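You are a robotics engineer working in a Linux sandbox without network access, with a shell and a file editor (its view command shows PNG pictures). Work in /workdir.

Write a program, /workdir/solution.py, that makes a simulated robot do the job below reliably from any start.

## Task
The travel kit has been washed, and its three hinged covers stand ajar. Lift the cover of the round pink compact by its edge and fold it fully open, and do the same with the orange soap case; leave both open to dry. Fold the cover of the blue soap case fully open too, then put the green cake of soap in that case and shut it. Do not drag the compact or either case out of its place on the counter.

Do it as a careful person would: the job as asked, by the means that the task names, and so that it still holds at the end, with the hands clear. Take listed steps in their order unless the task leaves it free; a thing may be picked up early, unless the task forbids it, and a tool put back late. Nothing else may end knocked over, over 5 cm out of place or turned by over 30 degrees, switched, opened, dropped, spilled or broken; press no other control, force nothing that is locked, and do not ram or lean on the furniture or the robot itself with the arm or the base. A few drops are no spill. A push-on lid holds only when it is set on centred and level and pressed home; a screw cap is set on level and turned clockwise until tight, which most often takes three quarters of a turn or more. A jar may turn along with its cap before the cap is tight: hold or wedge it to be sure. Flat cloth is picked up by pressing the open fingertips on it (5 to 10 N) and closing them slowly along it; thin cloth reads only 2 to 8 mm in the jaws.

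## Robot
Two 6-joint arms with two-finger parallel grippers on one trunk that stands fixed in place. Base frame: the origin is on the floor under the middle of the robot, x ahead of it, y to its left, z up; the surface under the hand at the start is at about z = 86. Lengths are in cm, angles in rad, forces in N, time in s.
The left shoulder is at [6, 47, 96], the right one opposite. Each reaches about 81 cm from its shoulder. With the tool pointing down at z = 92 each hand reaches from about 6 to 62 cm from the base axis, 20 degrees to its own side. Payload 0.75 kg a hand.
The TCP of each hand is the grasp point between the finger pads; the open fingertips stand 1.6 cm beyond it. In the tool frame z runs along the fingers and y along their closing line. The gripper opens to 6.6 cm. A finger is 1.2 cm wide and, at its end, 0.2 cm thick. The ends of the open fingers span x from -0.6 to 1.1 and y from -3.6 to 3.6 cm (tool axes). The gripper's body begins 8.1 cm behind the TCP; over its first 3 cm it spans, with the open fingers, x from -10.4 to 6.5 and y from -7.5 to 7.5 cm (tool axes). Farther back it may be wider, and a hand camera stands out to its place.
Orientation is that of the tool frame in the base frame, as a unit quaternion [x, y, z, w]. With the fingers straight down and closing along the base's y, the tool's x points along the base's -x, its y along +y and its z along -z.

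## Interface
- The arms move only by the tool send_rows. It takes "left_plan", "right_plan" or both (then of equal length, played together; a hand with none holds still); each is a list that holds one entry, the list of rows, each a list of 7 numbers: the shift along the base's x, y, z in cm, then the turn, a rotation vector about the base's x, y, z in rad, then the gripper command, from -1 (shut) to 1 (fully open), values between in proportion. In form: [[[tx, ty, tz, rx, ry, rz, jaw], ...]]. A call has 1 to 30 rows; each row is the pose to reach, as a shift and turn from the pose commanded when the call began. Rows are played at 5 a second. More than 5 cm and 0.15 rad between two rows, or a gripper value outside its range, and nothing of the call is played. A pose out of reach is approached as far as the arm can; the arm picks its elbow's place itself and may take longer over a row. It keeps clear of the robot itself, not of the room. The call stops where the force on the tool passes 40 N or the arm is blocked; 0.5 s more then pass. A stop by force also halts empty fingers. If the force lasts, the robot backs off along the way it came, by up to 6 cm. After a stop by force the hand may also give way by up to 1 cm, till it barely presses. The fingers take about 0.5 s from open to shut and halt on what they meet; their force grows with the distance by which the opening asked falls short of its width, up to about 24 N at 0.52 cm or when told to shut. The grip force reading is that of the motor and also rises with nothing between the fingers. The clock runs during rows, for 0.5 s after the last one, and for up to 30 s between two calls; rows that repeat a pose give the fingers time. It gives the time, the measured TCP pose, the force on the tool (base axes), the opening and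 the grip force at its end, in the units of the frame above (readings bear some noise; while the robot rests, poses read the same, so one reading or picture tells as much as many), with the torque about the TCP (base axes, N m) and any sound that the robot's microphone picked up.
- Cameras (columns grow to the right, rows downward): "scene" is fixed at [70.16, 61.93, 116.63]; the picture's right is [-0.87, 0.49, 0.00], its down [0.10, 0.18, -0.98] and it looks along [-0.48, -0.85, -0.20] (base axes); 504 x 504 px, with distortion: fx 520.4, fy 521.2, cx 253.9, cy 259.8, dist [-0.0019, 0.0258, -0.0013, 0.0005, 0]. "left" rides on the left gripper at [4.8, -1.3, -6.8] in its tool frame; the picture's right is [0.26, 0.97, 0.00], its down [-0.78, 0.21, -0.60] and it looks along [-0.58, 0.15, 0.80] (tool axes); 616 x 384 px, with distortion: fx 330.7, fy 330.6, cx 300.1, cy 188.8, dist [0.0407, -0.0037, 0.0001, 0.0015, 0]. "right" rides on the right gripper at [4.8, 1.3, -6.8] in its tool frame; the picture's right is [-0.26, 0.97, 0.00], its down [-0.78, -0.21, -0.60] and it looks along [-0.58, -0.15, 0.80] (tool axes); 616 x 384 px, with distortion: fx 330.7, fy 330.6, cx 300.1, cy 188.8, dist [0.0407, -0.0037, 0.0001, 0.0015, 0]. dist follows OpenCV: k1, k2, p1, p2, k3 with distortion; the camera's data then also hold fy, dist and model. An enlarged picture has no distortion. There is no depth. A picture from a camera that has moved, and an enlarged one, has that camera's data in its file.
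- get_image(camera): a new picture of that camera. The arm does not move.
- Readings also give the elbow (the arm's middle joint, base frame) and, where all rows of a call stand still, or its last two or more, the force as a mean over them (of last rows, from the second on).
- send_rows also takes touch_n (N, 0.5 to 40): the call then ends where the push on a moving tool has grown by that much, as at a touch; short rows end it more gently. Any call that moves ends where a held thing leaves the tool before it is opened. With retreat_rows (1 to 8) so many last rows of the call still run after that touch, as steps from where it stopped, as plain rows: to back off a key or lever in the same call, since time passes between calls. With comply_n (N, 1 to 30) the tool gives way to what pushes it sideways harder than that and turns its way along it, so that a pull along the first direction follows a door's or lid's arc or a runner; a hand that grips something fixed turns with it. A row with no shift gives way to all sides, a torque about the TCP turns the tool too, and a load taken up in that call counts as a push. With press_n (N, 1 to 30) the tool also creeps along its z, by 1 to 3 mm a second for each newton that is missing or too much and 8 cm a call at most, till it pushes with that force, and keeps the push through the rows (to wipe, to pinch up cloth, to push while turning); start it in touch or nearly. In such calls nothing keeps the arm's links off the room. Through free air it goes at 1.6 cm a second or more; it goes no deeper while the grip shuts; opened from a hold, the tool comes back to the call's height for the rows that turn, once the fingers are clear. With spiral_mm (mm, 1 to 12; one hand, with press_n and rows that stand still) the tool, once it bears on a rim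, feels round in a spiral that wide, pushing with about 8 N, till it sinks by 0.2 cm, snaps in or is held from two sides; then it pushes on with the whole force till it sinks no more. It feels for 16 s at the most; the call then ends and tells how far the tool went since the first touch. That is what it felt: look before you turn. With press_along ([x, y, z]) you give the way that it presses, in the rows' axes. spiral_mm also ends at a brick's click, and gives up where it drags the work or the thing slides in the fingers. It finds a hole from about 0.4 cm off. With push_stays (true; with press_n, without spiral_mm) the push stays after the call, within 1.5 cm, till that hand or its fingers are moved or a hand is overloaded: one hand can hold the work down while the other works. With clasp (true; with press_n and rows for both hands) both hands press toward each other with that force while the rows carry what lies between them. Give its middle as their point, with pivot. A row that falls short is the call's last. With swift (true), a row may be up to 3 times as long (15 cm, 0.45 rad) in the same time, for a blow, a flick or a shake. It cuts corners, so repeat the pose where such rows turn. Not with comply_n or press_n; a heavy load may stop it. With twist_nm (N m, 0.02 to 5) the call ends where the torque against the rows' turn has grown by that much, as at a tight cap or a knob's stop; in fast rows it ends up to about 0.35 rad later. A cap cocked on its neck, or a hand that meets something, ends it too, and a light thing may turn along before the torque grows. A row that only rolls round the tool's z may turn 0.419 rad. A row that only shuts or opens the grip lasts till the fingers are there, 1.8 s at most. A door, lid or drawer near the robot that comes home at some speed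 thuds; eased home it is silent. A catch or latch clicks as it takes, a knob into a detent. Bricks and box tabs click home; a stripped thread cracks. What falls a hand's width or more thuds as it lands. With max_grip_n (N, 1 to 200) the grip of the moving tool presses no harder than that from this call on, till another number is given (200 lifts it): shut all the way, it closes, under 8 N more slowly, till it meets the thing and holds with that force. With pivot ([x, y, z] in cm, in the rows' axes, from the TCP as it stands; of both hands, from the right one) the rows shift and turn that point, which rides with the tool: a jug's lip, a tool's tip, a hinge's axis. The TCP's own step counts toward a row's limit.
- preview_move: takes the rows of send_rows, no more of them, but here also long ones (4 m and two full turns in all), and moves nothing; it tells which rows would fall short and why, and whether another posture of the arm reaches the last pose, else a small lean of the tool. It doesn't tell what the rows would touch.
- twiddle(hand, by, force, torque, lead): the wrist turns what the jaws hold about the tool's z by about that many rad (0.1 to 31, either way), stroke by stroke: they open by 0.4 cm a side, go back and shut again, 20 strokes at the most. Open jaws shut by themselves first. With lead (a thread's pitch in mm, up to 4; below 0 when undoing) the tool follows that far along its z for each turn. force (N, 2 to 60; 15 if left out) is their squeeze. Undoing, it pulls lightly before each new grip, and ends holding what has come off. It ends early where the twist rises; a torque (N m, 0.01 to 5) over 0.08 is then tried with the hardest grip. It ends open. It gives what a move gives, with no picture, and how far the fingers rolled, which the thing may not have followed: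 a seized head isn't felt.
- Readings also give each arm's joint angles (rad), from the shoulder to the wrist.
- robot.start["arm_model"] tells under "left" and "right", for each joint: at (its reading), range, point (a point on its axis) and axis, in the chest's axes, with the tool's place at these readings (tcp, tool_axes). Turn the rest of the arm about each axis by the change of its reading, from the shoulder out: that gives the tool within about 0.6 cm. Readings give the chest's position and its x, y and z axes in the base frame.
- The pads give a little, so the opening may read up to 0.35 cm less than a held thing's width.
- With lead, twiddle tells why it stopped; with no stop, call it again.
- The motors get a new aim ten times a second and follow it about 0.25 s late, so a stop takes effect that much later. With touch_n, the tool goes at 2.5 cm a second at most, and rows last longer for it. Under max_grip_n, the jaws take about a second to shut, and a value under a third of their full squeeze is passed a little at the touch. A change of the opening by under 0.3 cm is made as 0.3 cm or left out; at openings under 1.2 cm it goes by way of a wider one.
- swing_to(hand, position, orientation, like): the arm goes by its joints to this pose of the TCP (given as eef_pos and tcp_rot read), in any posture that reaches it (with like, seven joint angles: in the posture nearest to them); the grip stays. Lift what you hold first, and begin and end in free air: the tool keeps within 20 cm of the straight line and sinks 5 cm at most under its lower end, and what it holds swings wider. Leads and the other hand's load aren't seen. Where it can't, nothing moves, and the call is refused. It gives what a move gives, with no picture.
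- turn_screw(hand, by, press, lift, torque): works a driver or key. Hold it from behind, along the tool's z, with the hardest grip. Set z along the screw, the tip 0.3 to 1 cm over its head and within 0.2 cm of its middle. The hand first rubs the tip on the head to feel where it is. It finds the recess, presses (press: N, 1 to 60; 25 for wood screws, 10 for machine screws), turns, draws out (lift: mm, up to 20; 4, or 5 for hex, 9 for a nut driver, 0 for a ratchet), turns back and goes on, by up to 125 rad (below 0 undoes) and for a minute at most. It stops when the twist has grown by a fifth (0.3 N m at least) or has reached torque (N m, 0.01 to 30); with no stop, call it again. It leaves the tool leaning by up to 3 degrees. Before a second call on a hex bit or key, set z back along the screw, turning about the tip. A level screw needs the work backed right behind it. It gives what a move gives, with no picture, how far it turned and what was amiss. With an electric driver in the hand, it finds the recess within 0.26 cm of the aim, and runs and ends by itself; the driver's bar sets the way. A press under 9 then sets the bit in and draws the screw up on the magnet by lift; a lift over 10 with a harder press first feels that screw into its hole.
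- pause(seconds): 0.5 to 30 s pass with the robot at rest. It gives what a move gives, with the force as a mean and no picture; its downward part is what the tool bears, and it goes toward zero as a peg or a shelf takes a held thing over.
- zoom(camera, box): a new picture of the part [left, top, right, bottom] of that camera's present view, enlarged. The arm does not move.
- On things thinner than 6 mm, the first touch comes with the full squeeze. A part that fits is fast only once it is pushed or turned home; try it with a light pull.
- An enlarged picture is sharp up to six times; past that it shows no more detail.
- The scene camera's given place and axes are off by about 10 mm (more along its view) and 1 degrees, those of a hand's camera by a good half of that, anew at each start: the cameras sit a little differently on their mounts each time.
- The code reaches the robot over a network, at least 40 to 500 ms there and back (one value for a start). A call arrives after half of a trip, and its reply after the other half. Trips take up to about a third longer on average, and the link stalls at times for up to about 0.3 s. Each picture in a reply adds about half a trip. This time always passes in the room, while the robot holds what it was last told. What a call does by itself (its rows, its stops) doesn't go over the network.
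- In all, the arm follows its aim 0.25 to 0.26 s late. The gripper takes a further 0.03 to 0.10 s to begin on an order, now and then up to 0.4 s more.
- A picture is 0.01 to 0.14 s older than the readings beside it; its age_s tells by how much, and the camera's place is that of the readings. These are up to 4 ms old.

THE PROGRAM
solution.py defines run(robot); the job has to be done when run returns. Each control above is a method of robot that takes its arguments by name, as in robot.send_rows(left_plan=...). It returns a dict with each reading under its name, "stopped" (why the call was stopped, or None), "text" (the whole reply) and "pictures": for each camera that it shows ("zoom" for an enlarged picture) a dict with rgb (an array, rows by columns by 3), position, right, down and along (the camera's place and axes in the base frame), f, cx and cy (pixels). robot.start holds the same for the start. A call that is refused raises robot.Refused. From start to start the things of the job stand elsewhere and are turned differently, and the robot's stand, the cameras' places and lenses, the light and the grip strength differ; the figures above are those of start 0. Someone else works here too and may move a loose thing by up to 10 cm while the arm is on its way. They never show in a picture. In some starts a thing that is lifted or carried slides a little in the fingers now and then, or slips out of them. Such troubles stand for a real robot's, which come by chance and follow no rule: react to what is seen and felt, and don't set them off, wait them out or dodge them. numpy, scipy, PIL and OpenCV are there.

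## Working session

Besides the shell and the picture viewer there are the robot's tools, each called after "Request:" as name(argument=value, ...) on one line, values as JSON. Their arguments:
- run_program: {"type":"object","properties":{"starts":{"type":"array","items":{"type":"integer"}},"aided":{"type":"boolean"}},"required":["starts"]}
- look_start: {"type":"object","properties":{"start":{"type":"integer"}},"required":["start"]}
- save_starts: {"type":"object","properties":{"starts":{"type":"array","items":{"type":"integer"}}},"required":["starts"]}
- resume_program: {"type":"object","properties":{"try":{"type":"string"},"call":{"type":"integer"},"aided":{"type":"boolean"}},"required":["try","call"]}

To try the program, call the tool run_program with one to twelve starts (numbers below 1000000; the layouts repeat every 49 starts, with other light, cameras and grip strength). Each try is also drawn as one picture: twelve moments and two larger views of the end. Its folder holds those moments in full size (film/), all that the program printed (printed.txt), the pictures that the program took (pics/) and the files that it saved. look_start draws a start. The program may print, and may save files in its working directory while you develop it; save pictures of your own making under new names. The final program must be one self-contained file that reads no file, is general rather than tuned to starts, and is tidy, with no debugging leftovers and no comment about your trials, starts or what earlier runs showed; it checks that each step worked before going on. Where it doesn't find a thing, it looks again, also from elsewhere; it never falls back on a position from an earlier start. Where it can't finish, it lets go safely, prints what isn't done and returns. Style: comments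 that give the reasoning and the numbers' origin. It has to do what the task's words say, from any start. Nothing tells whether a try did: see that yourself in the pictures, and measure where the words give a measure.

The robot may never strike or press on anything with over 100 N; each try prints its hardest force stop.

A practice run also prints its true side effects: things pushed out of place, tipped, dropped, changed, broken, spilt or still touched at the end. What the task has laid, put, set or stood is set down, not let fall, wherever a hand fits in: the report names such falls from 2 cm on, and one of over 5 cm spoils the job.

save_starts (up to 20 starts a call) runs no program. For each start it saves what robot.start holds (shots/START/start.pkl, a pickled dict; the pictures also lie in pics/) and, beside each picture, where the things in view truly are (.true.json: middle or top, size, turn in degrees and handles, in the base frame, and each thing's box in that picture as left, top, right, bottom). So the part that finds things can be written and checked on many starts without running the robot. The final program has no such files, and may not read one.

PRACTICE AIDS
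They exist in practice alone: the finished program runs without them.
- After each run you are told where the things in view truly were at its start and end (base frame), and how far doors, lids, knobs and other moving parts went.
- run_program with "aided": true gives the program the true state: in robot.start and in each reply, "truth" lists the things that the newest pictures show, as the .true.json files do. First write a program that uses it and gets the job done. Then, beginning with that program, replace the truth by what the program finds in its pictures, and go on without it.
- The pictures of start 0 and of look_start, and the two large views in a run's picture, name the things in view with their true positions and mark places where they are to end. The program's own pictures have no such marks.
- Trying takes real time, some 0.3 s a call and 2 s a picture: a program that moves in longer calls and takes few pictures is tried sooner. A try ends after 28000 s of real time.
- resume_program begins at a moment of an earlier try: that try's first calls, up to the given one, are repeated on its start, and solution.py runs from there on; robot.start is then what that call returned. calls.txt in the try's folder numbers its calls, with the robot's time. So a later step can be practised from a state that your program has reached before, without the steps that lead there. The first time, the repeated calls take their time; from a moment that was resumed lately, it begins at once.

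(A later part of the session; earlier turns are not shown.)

Request:
run_program(starts=[403,412,413,420,421,430,431,432])

```text
start 403: the program ran to its end; ended at 418 s after 215 calls; force stops 0; side effects: none; picture: runs/062_start403/film.png
truly, at the start (base frame, cm): compact lid middle [44.3, -25.0, 90.0], turned to 50.0 degrees (shut 0.0, open 125.0); soap case lid middle [44.3, 3.5, 91.5], turned to 29.8 degrees (shut 0.0, open 130.0); soap case lid middle [33.5, 8.0, 91.5], turned to 29.8 degrees (shut 0.0, open 130.0); cake of soap middle [34.2, -8.9, 87.3], turned -86.0 degrees; soap case middle [43.7, 3.2, 87.6], turned -65.0 degrees; soap case middle [32.8, 8.0, 87.6], turned -90.0 degrees; folded glasses middle [49.7, -72.0, 88.1], turned -85.0 degrees; silver bangle middle [50.7, -88.0, 86.6], turned 0.0 degrees; measuring jug middle [52.6, -50.0, 93.2], turned -60.0 degrees; press stud middle [56.6, 16.5, 86.7], turned -96.0 degrees; press stud middle [56.5, 19.2, 86.7], turned -100.0 degrees; press stud middle [56.8, 21.8, 86.7], turned -88.0 degrees; press stud middle [59.1, 16.6, 86.7], turned -91.0 degrees; stud tray middle [58.9, 18.0, 86.7], turned -90.0 degrees; press stud middle [59.1, 19.4, 86.7], turned -100.0 degrees; press stud middle [59.2, 21.9, 86.7], turned -99.0 degrees
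truly, at the end (base frame, cm): compact lid middle [48.6, -25.1, 89.8], turned to 124.9 degrees (shut 0.0, open 125.0); soap case lid middle [44.2, 3.1, 89.8], turned to -0.0 degrees (shut 0.0, open 130.0); soap case lid middle [38.3, 8.3, 91.6], turned to 130.0 degrees (shut 0.0, open 130.0); cake of soap middle [44.3, 3.1, 87.7], turned -62.0 degrees; soap case middle [44.2, 3.2, 87.6], turned -67.0 degrees; measuring jug middle [52.6, -50.0, 93.2], turned -60.0 degrees; powder compact middle [42.8, -25.1, 86.5], turned -90.0 degrees; folded glasses middle [49.7, -72.0, 88.1], turned -85.0 degrees
truly, parts that move: compact lid turns from 0 (shut) to 125 (open) degrees: 50 at the start, 49.9 to 125 on the way, 124.9 at the end; soap case lid turns from 0 (shut) to 130 (open) degrees: 29.8 at the start, 29.8 to 29.8 on the way, 29.8 at the end; soap case lid turns from 0 (shut) to 130 (open) degrees: 29.8 at the start, 29.8 to 29.8 on the way, 29.8 at the end; platform top drawer slides from 0 (shut) to 346 (open) mm: 0 at the start, 0 to 0 on the way, 0 at the end; platform third drawer slides from 0 (shut) to 346 (open) mm: 0 at the start, 0 to 0 on the way, 0 at the end; soap case lid turns from 0 (shut) to 130 (open) degrees: 29.8 at the start, 29.8 to 29.8 on the way, 29.8 at the end; soap case lid turns from 0 (shut) to 130 (open) degrees: 51.5 at the start, 51.5 to 62.7 on the way, 62.7 at the end; soap case lid turns from 0 (shut) to 130 (open) degrees: 62.6 at the start, 62.6 to 62.6 on the way, 62.6 at the end

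start 412: the program ran to its end; ended at 405 s after 191 calls; force stops 0; side effects: none; picture: runs/062_start412/film.png
truly, at the start (base frame, cm): compact lid middle [52.0, -20.0, 90.0], turned to 50.0 degrees (shut 0.0, open 125.0); soap case lid middle [52.1, -8.6, 91.5], turned to 29.8 degrees (shut 0.0, open 130.0); soap case lid middle [41.2, 13.0, 91.5], turned to 29.8 degrees (shut 0.0, open 130.0); cake of soap middle [39.4, -12.9, 87.3], turned -43.0 degrees; soap case middle [52.6, -8.1, 87.6], turned 131.0 degrees; soap case middle [40.5, 13.0, 87.6], turned -90.0 degrees; powder compact middle [50.5, -20.0, 86.5], turned -90.0 degrees; press stud middle [51.6, 21.5, 86.7], turned -96.0 degrees; press stud middle [51.5, 24.2, 86.7], turned -100.0 degrees; press stud middle [54.1, 21.6, 86.7], turned -91.0 degrees; press stud middle [51.8, 26.8, 86.7], turned -88.0 degrees; stud tray middle [53.9, 23.0, 86.7], turned -90.0 degrees; press stud middle [54.1, 24.4, 86.7], turned -100.0 degrees; press stud middle [54.2, 26.9, 86.7], turned -99.0 degrees; tailor chalk middle [49.9, 35.9, 86.3], turned 20.0 degrees; press lever middle [67.7, 14.0, 114.3], turned to -0.0 degrees (shut 0.0, open 38.0)
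truly, at the end (base frame, cm): compact lid middle [56.2, -19.8, 89.8], turned to 124.9 degrees (shut 0.0, open 125.0); soap case lid middle [51.4, -8.9, 89.8], turned to 0.0 degrees (shut 0.0, open 130.0); soap case lid middle [46.4, 13.1, 91.6], turned to 130.0 degrees (shut 0.0, open 130.0); cake of soap middle [51.3, -8.4, 87.7], turned -45.0 degrees; soap case middle [51.4, -8.9, 87.6], turned 135.0 degrees; thread spool middle [50.9, 44.0, 88.6], turned 0.0 degrees; thimble middle [48.9, 50.0, 87.1], turned 0.0 degrees; tailor chalk middle [49.9, 35.9, 86.3], turned 20.0 degrees; measuring jug middle [60.3, -45.0, 93.2], turned -60.0 degrees; leather tab middle [51.9, 60.0, 86.2], turned -86.0 degrees; thread spool middle [58.9, 45.0, 88.6], turned 0.0 degrees; press stud middle [51.8, 26.8, 86.7], turned -88.0 degrees; bobbin middle [58.9, 38.0, 86.6], turned 0.0 degrees; press stud middle [51.5, 24.2, 86.7], turned -100.0 degrees; press stud middle [54.2, 26.9, 86.7], turned -99.0 degrees; folded glasses middle [57.4, -67.0, 88.1], turned -85.0 degrees
truly, parts that move: compact lid turns from 0 (shut) to 125 (open) degrees: 50 at the start, 49.9 to 125 on the way, 124.9 at the end; soap case lid turns from 0 (shut) to 130 (open) degrees: 29.8 at the start, 29.8 to 29.8 on the way, 29.8 at the end; soap case lid turns from 0 (shut) to 130 (open) degrees: 29.8 at the start, 29.8 to 29.8 on the way, 29.8 at the end; press lever turns from 0 (shut) to 38 (open) degrees: -0 at the start, -0 to -0 on the way, -0 at the end; peg jaw turns from 0 (shut) to 22 (open) degrees: -0 at the start, -0 to -0 on the way, -0 at the end; platform top drawer slides from 0 (shut) to 346 (open) mm: 0 at the start, 0 to 0 on the way, 0 at the end; soap case lid turns from 0 (shut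) to 130 (open) degrees: 29.8 at the start, 29.8 to 29.8 on the way, 29.8 at the end; soap case lid turns from 0 (shut) to 130 (open) degrees: 47.8 at the start, 47.8 to 47.8 on the way, 47.8 at the end

start 413: the program ran to its end; ended at 435 s after 197 calls; force stops 0; side effects: none; picture: runs/062_start413/film.png
truly, at the start (base frame, cm): compact lid middle [47.6, -15.0, 90.0], turned to 50.0 degrees (shut 0.0, open 125.0); soap case lid middle [51.1, 9.6, 91.5], turned to 29.8 degrees (shut 0.0, open 130.0); soap case lid middle [36.8, 18.0, 91.5], turned to 29.8 degrees (shut 0.0, open 130.0); cake of soap middle [32.9, -6.3, 87.3], turned 93.0 degrees; soap case middle [51.6, 10.0, 87.6], turned 129.0 degrees; soap case middle [36.1, 18.0, 87.6], turned -90.0 degrees; powder compact middle [46.1, -15.0, 86.5], turned -90.0 degrees; press stud middle [56.6, 26.5, 86.7], turned -96.0 degrees; press stud middle [56.5, 29.2, 86.7], turned -100.0 degrees; press stud middle [59.1, 26.6, 86.7], turned -91.0 degrees; press stud middle [56.8, 31.8, 86.7], turned -88.0 degrees; stud tray middle [58.9, 28.0, 86.7], turned -90.0 degrees; press stud middle [59.1, 29.4, 86.7], turned -100.0 degrees; press stud middle [59.2, 31.9, 86.7], turned -99.0 degrees; tailor chalk middle [54.9, 40.9, 86.3], turned 20.0 degrees; measuring jug middle [55.9, -40.0, 93.2], turned -60.0 degrees
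truly, at the end (base frame, cm): compact lid middle [51.8, -14.8, 89.8], turned to 125.0 degrees (shut 0.0, open 125.0); soap case lid middle [51.7, 10.6, 89.8], turned to -0.0 degrees (shut 0.0, open 130.0); soap case lid middle [42.0, 18.1, 91.6], turned to 130.0 degrees (shut 0.0, open 130.0); cake of soap middle [51.7, 10.6, 87.7], turned 132.0 degrees; soap case middle [51.6, 10.6, 87.6], turned 132.0 degrees; measuring jug middle [55.9, -40.0, 93.2], turned -60.0 degrees; folded glasses middle [53.0, -62.0, 88.1], turned -85.0 degrees; soap case middle [36.0, 18.1, 87.6], turned -90.0 degrees
truly, parts that move: compact lid turns from 0 (shut) to 125 (open) degrees: 50 at the start, 49.9 to 125 on the way, 125 at the end; soap case lid turns from 0 (shut) to 130 (open) degrees: 29.8 at the start, 29.8 to 29.8 on the way, 29.8 at the end; soap case lid turns from 0 (shut) to 130 (open) degrees: 29.8 at the start, 29.8 to 130 on the way, 130 at the end; platform top drawer slides from 0 (shut) to 346 (open) mm: 0 at the start, 0 to 0 on the way, 0 at the end; platform third drawer slides from 0 (shut) to 346 (open) mm: 0 at the start, 0 to 0 on the way, 0 at the end; soap case lid turns from 0 (shut) to 130 (open) degrees: 56.9 at the start, 56.9 to 56.9 on the way, 56.9 at the end; soap case lid turns from 0 (shut) to 130 (open) degrees: 61.7 at the start, 61.7 to 61.7 on the way, 61.7 at the end; soap case lid turns from 0 (shut) to 130 (open) degrees: 88.5 at the start, 88.5 to 88.5 on the way, 88.5 at the end

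start 420: the program ran to its end; ended at 593 s after 227 calls; force stops 0; side effects: none; picture: runs/062_start420/film.png
truly, at the start (base frame, cm): compact lid middle [51.5, -15.1, 90.0], turned to 50.0 degrees (shut 0.0, open 125.0); soap case lid middle [53.3, 2.6, 91.5], turned to 29.8 degrees (shut 0.0, open 130.0); soap case lid middle [40.7, 17.9, 91.5], turned to 29.8 degrees (shut 0.0, open 130.0); cake of soap middle [40.7, 1.0, 87.3], turned -115.0 degrees; soap case middle [54.0, 2.6, 87.6], turned 93.0 degrees; soap case middle [40.0, 17.9, 87.6], turned -90.0 degrees; folded glasses middle [56.9, -62.1, 88.1], turned -85.0 degrees; silver bangle middle [57.9, -78.1, 86.6], turned 0.0 degrees; press stud middle [56.6, 16.5, 86.7], turned -96.0 degrees; press stud middle [56.5, 19.2, 86.7], turned -100.0 degrees; press stud middle [56.8, 21.8, 86.7], turned -88.0 degrees; press stud middle [59.1, 16.6, 86.7], turned -91.0 degrees; stud tray middle [58.9, 18.0, 86.7], turned -90.0 degrees; press stud middle [59.1, 19.4, 86.7], turned -100.0 degrees; powder compact middle [50.0, -15.1, 86.5], turned -90.0 degrees; press stud middle [59.2, 21.9, 86.7], turned -99.0 degrees
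truly, at the end (base frame, cm): compact lid middle [55.8, -15.0, 89.8], turned to 125.0 degrees (shut 0.0, open 125.0); soap case lid middle [53.1, 2.3, 89.8], turned to -0.0 degrees (shut 0.0, open 130.0); soap case lid middle [45.8, 18.1, 91.6], turned to 130.0 degrees (shut 0.0, open 130.0); cake of soap middle [53.0, 2.2, 87.7], turned -94.0 degrees; soap case middle [53.0, 2.3, 87.6], turned 84.0 degrees; measuring jug middle [59.9, -40.2, 93.2], turned -60.0 degrees; folded glasses middle [56.9, -62.1, 88.1], turned -85.0 degrees; soap case middle [39.8, 18.2, 87.6], turned -90.0 degrees
truly, parts that move: compact lid turns from 0 (shut) to 125 (open) degrees: 50 at the start, 49.9 to 125 on the way, 125 at the end; soap case lid turns from 0 (shut) to 130 (open) degrees: 29.8 at the start, 29.8 to 29.8 on the way, 29.8 at the end; soap case lid turns from 0 (shut) to 130 (open) degrees: 29.8 at the start, 29.8 to 29.8 on the way, 29.8 at the end; platform top drawer slides from 0 (shut) to 346 (open) mm: 0 at the start, 0 to 0 on the way, 0 at the end; platform third drawer slides from 0 (shut) to 346 (open) mm: 0 at the start, 0 to 0 on the way, 0 at the end; soap case lid turns from 0 (shut) to 130 (open) degrees: 29.8 at the start, 29.8 to 29.8 on the way, 29.8 at the end; soap case lid turns from 0 (shut) to 130 (open) degrees: 49.2 at the start, 49.2 to 55.9 on the way, 55.9 at the end; soap case lid turns from 0 (shut) to 130 (open) degrees: 59.8 at the start, 59.8 to 60 on the way, 60 at the end

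start 421: the program ran to its end; ended at 601 s after 297 calls; force stops 0; side effects: none; picture: runs/062_start421/film.png
truly, at the start (base frame, cm): compact lid middle [50.5, -20.0, 90.0], turned to 50.0 degrees (shut 0.0, open 125.0); soap case lid middle [50.9, 5.3, 91.5], turned to 29.8 degrees (shut 0.0, open 130.0); soap case lid middle [39.7, 13.0, 91.5], turned to 29.8 degrees (shut 0.0, open 130.0); cake of soap middle [36.8, -11.1, 87.3], turned -128.0 degrees; soap case middle [50.6, 4.6, 87.6], turned -21.0 degrees; soap case middle [39.0, 13.0, 87.6], turned -90.0 degrees; powder compact middle [49.0, -20.0, 86.5], turned -90.0 degrees; press stud middle [51.6, 21.5, 86.7], turned -96.0 degrees; press stud middle [51.5, 24.2, 86.7], turned -100.0 degrees; press stud middle [54.1, 21.6, 86.7], turned -91.0 degrees; press stud middle [51.8, 26.8, 86.7], turned -88.0 degrees; stud tray middle [53.9, 23.0, 86.7], turned -90.0 degrees; press stud middle [54.1, 24.4, 86.7], turned -100.0 degrees; press stud middle [54.2, 26.9, 86.7], turned -99.0 degrees; tailor chalk middle [49.9, 35.9, 86.3], turned 20.0 degrees; measuring jug middle [58.8, -45.0, 93.2], turned -60.0 degrees
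truly, at the end (base frame, cm): compact lid middle [54.7, -19.8, 89.8], turned to 125.0 degrees (shut 0.0, open 125.0); soap case lid middle [50.7, 5.0, 89.8], turned to -0.0 degrees (shut 0.0, open 130.0); soap case lid middle [44.8, 13.3, 91.6], turned to 130.0 degrees (shut 0.0, open 130.0); cake of soap middle [50.5, 4.7, 87.7], turned 153.0 degrees; soap case middle [50.7, 5.0, 87.6], turned -21.0 degrees; measuring jug middle [58.8, -45.0, 93.2], turned -60.0 degrees; press stud middle [51.8, 26.8, 86.7], turned -88.0 degrees; folded glasses middle [55.9, -67.0, 88.1], turned -85.0 degrees; press stud middle [51.5, 24.2, 86.7], turned -100.0 degrees; press stud middle [54.2, 26.9, 86.7], turned -99.0 degrees; powder compact middle [49.0, -20.0, 86.5], turned -88.0 degrees; press stud middle [54.1, 24.4, 86.7], turned -100.0 degrees; press stud middle [51.6, 21.5, 86.7], turned -96.0 degrees
truly, parts that move: compact lid turns from 0 (shut) to 125 (open) degrees: 50 at the start, 49.9 to 125 on the way, 125 at the end; soap case lid turns from 0 (shut) to 130 (open) degrees: 29.8 at the start, 29.8 to 60.8 on the way, 60.7 at the end; soap case lid turns from 0 (shut) to 130 (open) degrees: 29.8 at the start, 29.8 to 29.8 on the way, 29.8 at the end; platform top drawer slides from 0 (shut) to 346 (open) mm: 0 at the start, 0 to 0 on the way, 0 at the end; peg jaw turns from 0 (shut) to 22 (open) degrees: -0 at the start, -0 to -0 on the way, -0 at the end; soap case lid turns from 0 (shut) to 130 (open) degrees: 29.8 at the start, 29.8 to 29.8 on the way, 29.8 at the end; soap case lid turns from 0 (shut) to 130 (open) degrees: 29.8 at the start, 29.8 to 29.8 on the way, 29.8 at the end; soap case lid turns from 0 (shut) to 130 (open) degrees: 49.7 at the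 start, 49.7 to 59.3 on the way, 59.2 at the end

start 430: the program ran to its end; ended at 433 s after 186 calls; force stops 0; side effects: none; picture: runs/062_start430/film.png
truly, at the start (base frame, cm): compact lid middle [46.5, -13.4, 90.0], turned to 50.0 degrees (shut 0.0, open 125.0); soap case lid middle [45.7, 1.2, 91.5], turned to 29.8 degrees (shut 0.0, open 130.0); soap case lid middle [35.7, 19.6, 91.5], turned to 29.8 degrees (shut 0.0, open 130.0); cake of soap middle [23.4, -7.5, 87.3], turned 50.0 degrees; soap case middle [46.4, 0.9, 87.6], turned 68.0 degrees; soap case middle [35.0, 19.6, 87.6], turned -90.0 degrees; folded glasses middle [51.9, -60.4, 88.1], turned -85.0 degrees; silver bangle middle [52.9, -76.4, 86.6], turned 0.0 degrees; press stud middle [51.6, 21.5, 86.7], turned -96.0 degrees; press stud middle [51.5, 24.2, 86.7], turned -100.0 degrees; press stud middle [51.8, 26.8, 86.7], turned -88.0 degrees; press stud middle [54.1, 21.6, 86.7], turned -91.0 degrees; stud tray middle [53.9, 23.0, 86.7], turned -90.0 degrees; press stud middle [54.1, 24.4, 86.7], turned -100.0 degrees; press stud middle [54.2, 26.9, 86.7], turned -99.0 degrees; powder compact middle [45.0, -13.4, 86.5], turned -90.0 degrees
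truly, at the end (base frame, cm): compact lid middle [50.8, -13.0, 89.8], turned to 125.0 degrees (shut 0.0, open 125.0); soap case lid middle [46.2, 0.3, 89.8], turned to -0.0 degrees (shut 0.0, open 130.0); soap case lid middle [40.9, 19.6, 91.6], turned to 130.0 degrees (shut 0.0, open 130.0); cake of soap middle [46.2, 0.4, 87.7], turned 70.0 degrees; soap case middle [46.1, 0.3, 87.6], turned 67.0 degrees; measuring jug middle [54.9, -38.5, 93.2], turned -60.0 degrees; folded glasses middle [51.9, -60.4, 88.1], turned -85.0 degrees; soap case middle [34.9, 19.7, 87.6], turned -91.0 degrees; press stud middle [51.8, 26.8, 86.7], turned -88.0 degrees; press stud middle [51.5, 24.2, 86.7], turned -100.0 degrees; press stud middle [54.2, 26.9, 86.7], turned -99.0 degrees; press stud middle [54.1, 24.4, 86.7], turned -100.0 degrees
truly, parts that move: compact lid turns from 0 (shut) to 125 (open) degrees: 50 at the start, 49.9 to 125 on the way, 125 at the end; soap case lid turns from 0 (shut) to 130 (open) degrees: 29.8 at the start, 29.8 to 29.8 on the way, 29.8 at the end; soap case lid turns from 0 (shut) to 130 (open) degrees: 29.8 at the start, 29.8 to 53.9 on the way, 53.9 at the end; cleaner start button slides from 0 (shut) to 3 (open) mm: -0 at the start, -0 to -0 on the way, -0 at the end; press lever turns from 0 (shut) to 38 (open) degrees: -0 at the start, -0 to -0 on the way, -0 at the end; platform top drawer slides from 0 (shut) to 346 (open) mm: 0 at the start, 0 to 0 on the way, 0 at the end; press ram slides from 0 (shut) to 38 (open) mm: 0 at the start, 0 to 0 on the way, 0 at the end; soap case lid turns from 0 (shut) to 130 (open) degrees: 29.8 at the start, 29.8 to 29.8 on the way, 29.8 at the end

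start 431: the program ran to its end; ended at 393 s after 187 calls; force stops 0; side effects: none; picture: runs/062_start431/film.png
truly, at the start (base frame, cm): compact lid middle [39.9, -20.0, 90.0], turned to 50.0 degrees (shut 0.0, open 125.0); soap case lid middle [41.9, -9.3, 91.5], turned to 29.8 degrees (shut 0.0, open 130.0); soap case lid middle [29.1, 13.0, 91.5], turned to 29.8 degrees (shut 0.0, open 130.0); cake of soap middle [22.9, -15.8, 87.3], turned 67.0 degrees; soap case middle [42.6, -9.3, 87.6], turned 94.0 degrees; soap case middle [28.4, 13.0, 87.6], turned -90.0 degrees; powder compact middle [38.4, -20.0, 86.5], turned -90.0 degrees; press stud middle [51.6, 21.5, 86.7], turned -96.0 degrees; dosing cup middle [58.3, -29.0, 89.0], turned 0.0 degrees; measuring jug middle [48.2, -45.0, 93.2], turned -60.0 degrees; press stud middle [51.5, 24.2, 86.7], turned -100.0 degrees; press stud middle [54.1, 21.6, 86.7], turned -91.0 degrees; stud tray middle [53.9, 23.0, 86.7], turned -90.0 degrees; press stud middle [51.8, 26.8, 86.7], turned -88.0 degrees; press stud middle [54.1, 24.4, 86.7], turned -100.0 degrees; press stud middle [54.2, 26.9, 86.7], turned -99.0 degrees
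truly, at the end (base frame, cm): compact lid middle [44.3, -19.9, 89.8], turned to 125.0 degrees (shut 0.0, open 125.0); soap case lid middle [42.0, -9.1, 89.8], turned to -0.0 degrees (shut 0.0, open 130.0); soap case lid middle [34.4, 12.8, 91.6], turned to 130.0 degrees (shut 0.0, open 130.0); cake of soap middle [42.0, -9.1, 87.7], turned 94.0 degrees; soap case middle [42.0, -9.1, 87.6], turned 93.0 degrees; measuring jug middle [48.2, -45.0, 93.2], turned -60.0 degrees; folded glasses middle [45.3, -67.0, 88.1], turned -85.0 degrees; powder compact middle [38.6, -19.9, 86.5], turned -90.0 degrees; press stud middle [51.5, 24.2, 86.7], turned -100.0 degrees; soap case middle [28.4, 12.9, 87.6], turned -90.0 degrees; dosing cup middle [58.3, -29.0, 89.0], turned 0.0 degrees; press stud middle [54.1, 24.4, 86.7], turned -100.0 degrees; press stud middle [51.6, 21.5, 86.7], turned -96.0 degrees
truly, parts that move: compact lid turns from 0 (shut) to 125 (open) degrees: 50 at the start, 49.9 to 125 on the way, 125 at the end; soap case lid turns from 0 (shut) to 130 (open) degrees: 29.8 at the start, 29.8 to 29.8 on the way, 29.8 at the end; soap case lid turns from 0 (shut) to 130 (open) degrees: 29.8 at the start, 29.8 to 29.8 on the way, 29.8 at the end; soap case lid turns from 0 (shut) to 130 (open) degrees: 50.7 at the start, 50.7 to 61.3 on the way, 61.3 at the end; soap case lid turns from 0 (shut) to 130 (open) degrees: 86.9 at the start, 86.9 to 130 on the way, 130 at the end; soap case lid turns from 0 (shut) to 130 (open) degrees: 121.6 at the start, 121.6 to 121.6 on the way, 121.6 at the end; soap case lid turns from 0 (shut) to 130 (open) degrees: 130 at the start, 130 to 130 on the way, 130 at the end; soap case lid turns from 0 (shut) to 130 (open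) degrees: 130 at the start, 130 to 130 on the way, 130 at the end

start 432: the program ran to its end; ended at 405 s after 206 calls; force stops 0; side effects: none; picture: runs/062_start432/film.png
truly, at the start (base frame, cm): compact lid middle [50.1, -15.0, 90.0], turned to 50.0 degrees (shut 0.0, open 125.0); soap case lid middle [53.9, 3.6, 91.5], turned to 29.8 degrees (shut 0.0, open 130.0); soap case lid middle [39.3, 18.0, 91.5], turned to 29.8 degrees (shut 0.0, open 130.0); cake of soap middle [33.5, -11.1, 87.3], turned -152.0 degrees; soap case middle [54.4, 3.1, 87.6], turned 42.0 degrees; soap case middle [38.6, 18.0, 87.6], turned -90.0 degrees; folded glasses middle [55.5, -62.0, 88.1], turned -85.0 degrees; silver bangle middle [56.5, -78.0, 86.6], turned 0.0 degrees; press stud middle [51.6, 26.5, 86.7], turned -96.0 degrees; press stud middle [51.5, 29.2, 86.7], turned -100.0 degrees; press stud middle [54.1, 26.6, 86.7], turned -91.0 degrees; stud tray middle [53.9, 28.0, 86.7], turned -90.0 degrees; press stud middle [51.8, 31.8, 86.7], turned -88.0 degrees; press stud middle [54.1, 29.4, 86.7], turned -100.0 degrees; press stud middle [54.2, 31.9, 86.7], turned -99.0 degrees; powder compact middle [48.6, -15.0, 86.5], turned -90.0 degrees
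truly, at the end (base frame, cm): compact lid middle [54.3, -14.6, 89.8], turned to 125.0 degrees (shut 0.0, open 125.0); soap case lid middle [54.0, 2.9, 89.8], turned to -0.0 degrees (shut 0.0, open 130.0); soap case lid middle [44.4, 18.2, 91.6], turned to 130.0 degrees (shut 0.0, open 130.0); cake of soap middle [53.9, 3.0, 87.7], turned -143.0 degrees; soap case middle [54.0, 2.9, 87.6], turned 38.0 degrees; thread spool middle [50.9, 49.0, 88.6], turned 0.0 degrees; tailor chalk middle [49.9, 40.9, 86.3], turned 20.0 degrees; measuring jug middle [58.5, -40.0, 93.2], turned -60.0 degrees; press stud middle [51.8, 31.8, 86.7], turned -88.0 degrees; press stud middle [51.5, 29.2, 86.7], turned -100.0 degrees; folded glasses middle [55.5, -62.0, 88.1], turned -85.0 degrees; press stud middle [54.2, 31.9, 86.7], turned -99.0 degrees; soap case middle [38.4, 18.2, 87.6], turned -90.0 degrees; press stud middle [51.6, 26.5, 86.7], turned -96.0 degrees; press stud middle [54.1, 29.4, 86.7], turned -100.0 degrees; stud tray middle [53.9, 28.0, 86.7], turned -90.0 degrees
truly, parts that move: compact lid turns from 0 (shut) to 125 (open) degrees: 50 at the start, 49.9 to 125 on the way, 125 at the end; soap case lid turns from 0 (shut) to 130 (open) degrees: 29.8 at the start, 29.8 to 29.8 on the way, 29.8 at the end; soap case lid turns from 0 (shut) to 130 (open) degrees: 29.8 at the start, 29.8 to 50.9 on the way, 50.9 at the end; cleaner start button slides from 0 (shut) to 3 (open) mm: -0 at the start, -0 to -0 on the way, -0 at the end; press lever turns from 0 (shut) to 38 (open) degrees: -0 at the start, -0 to -0 on the way, -0 at the end; platform top drawer slides from 0 (shut) to 346 (open) mm: 0 at the start, 0 to 0 on the way, 0 at the end; peg jaw turns from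 0 (shut) to 22 (open) degrees: -0 at the start, -0 to -0 on the way, -0 at the end; peg jaw turns from 0 (shut) to 22 (open) degrees: -0 at the start, -0 to -0 on the way, -0 at the end
```

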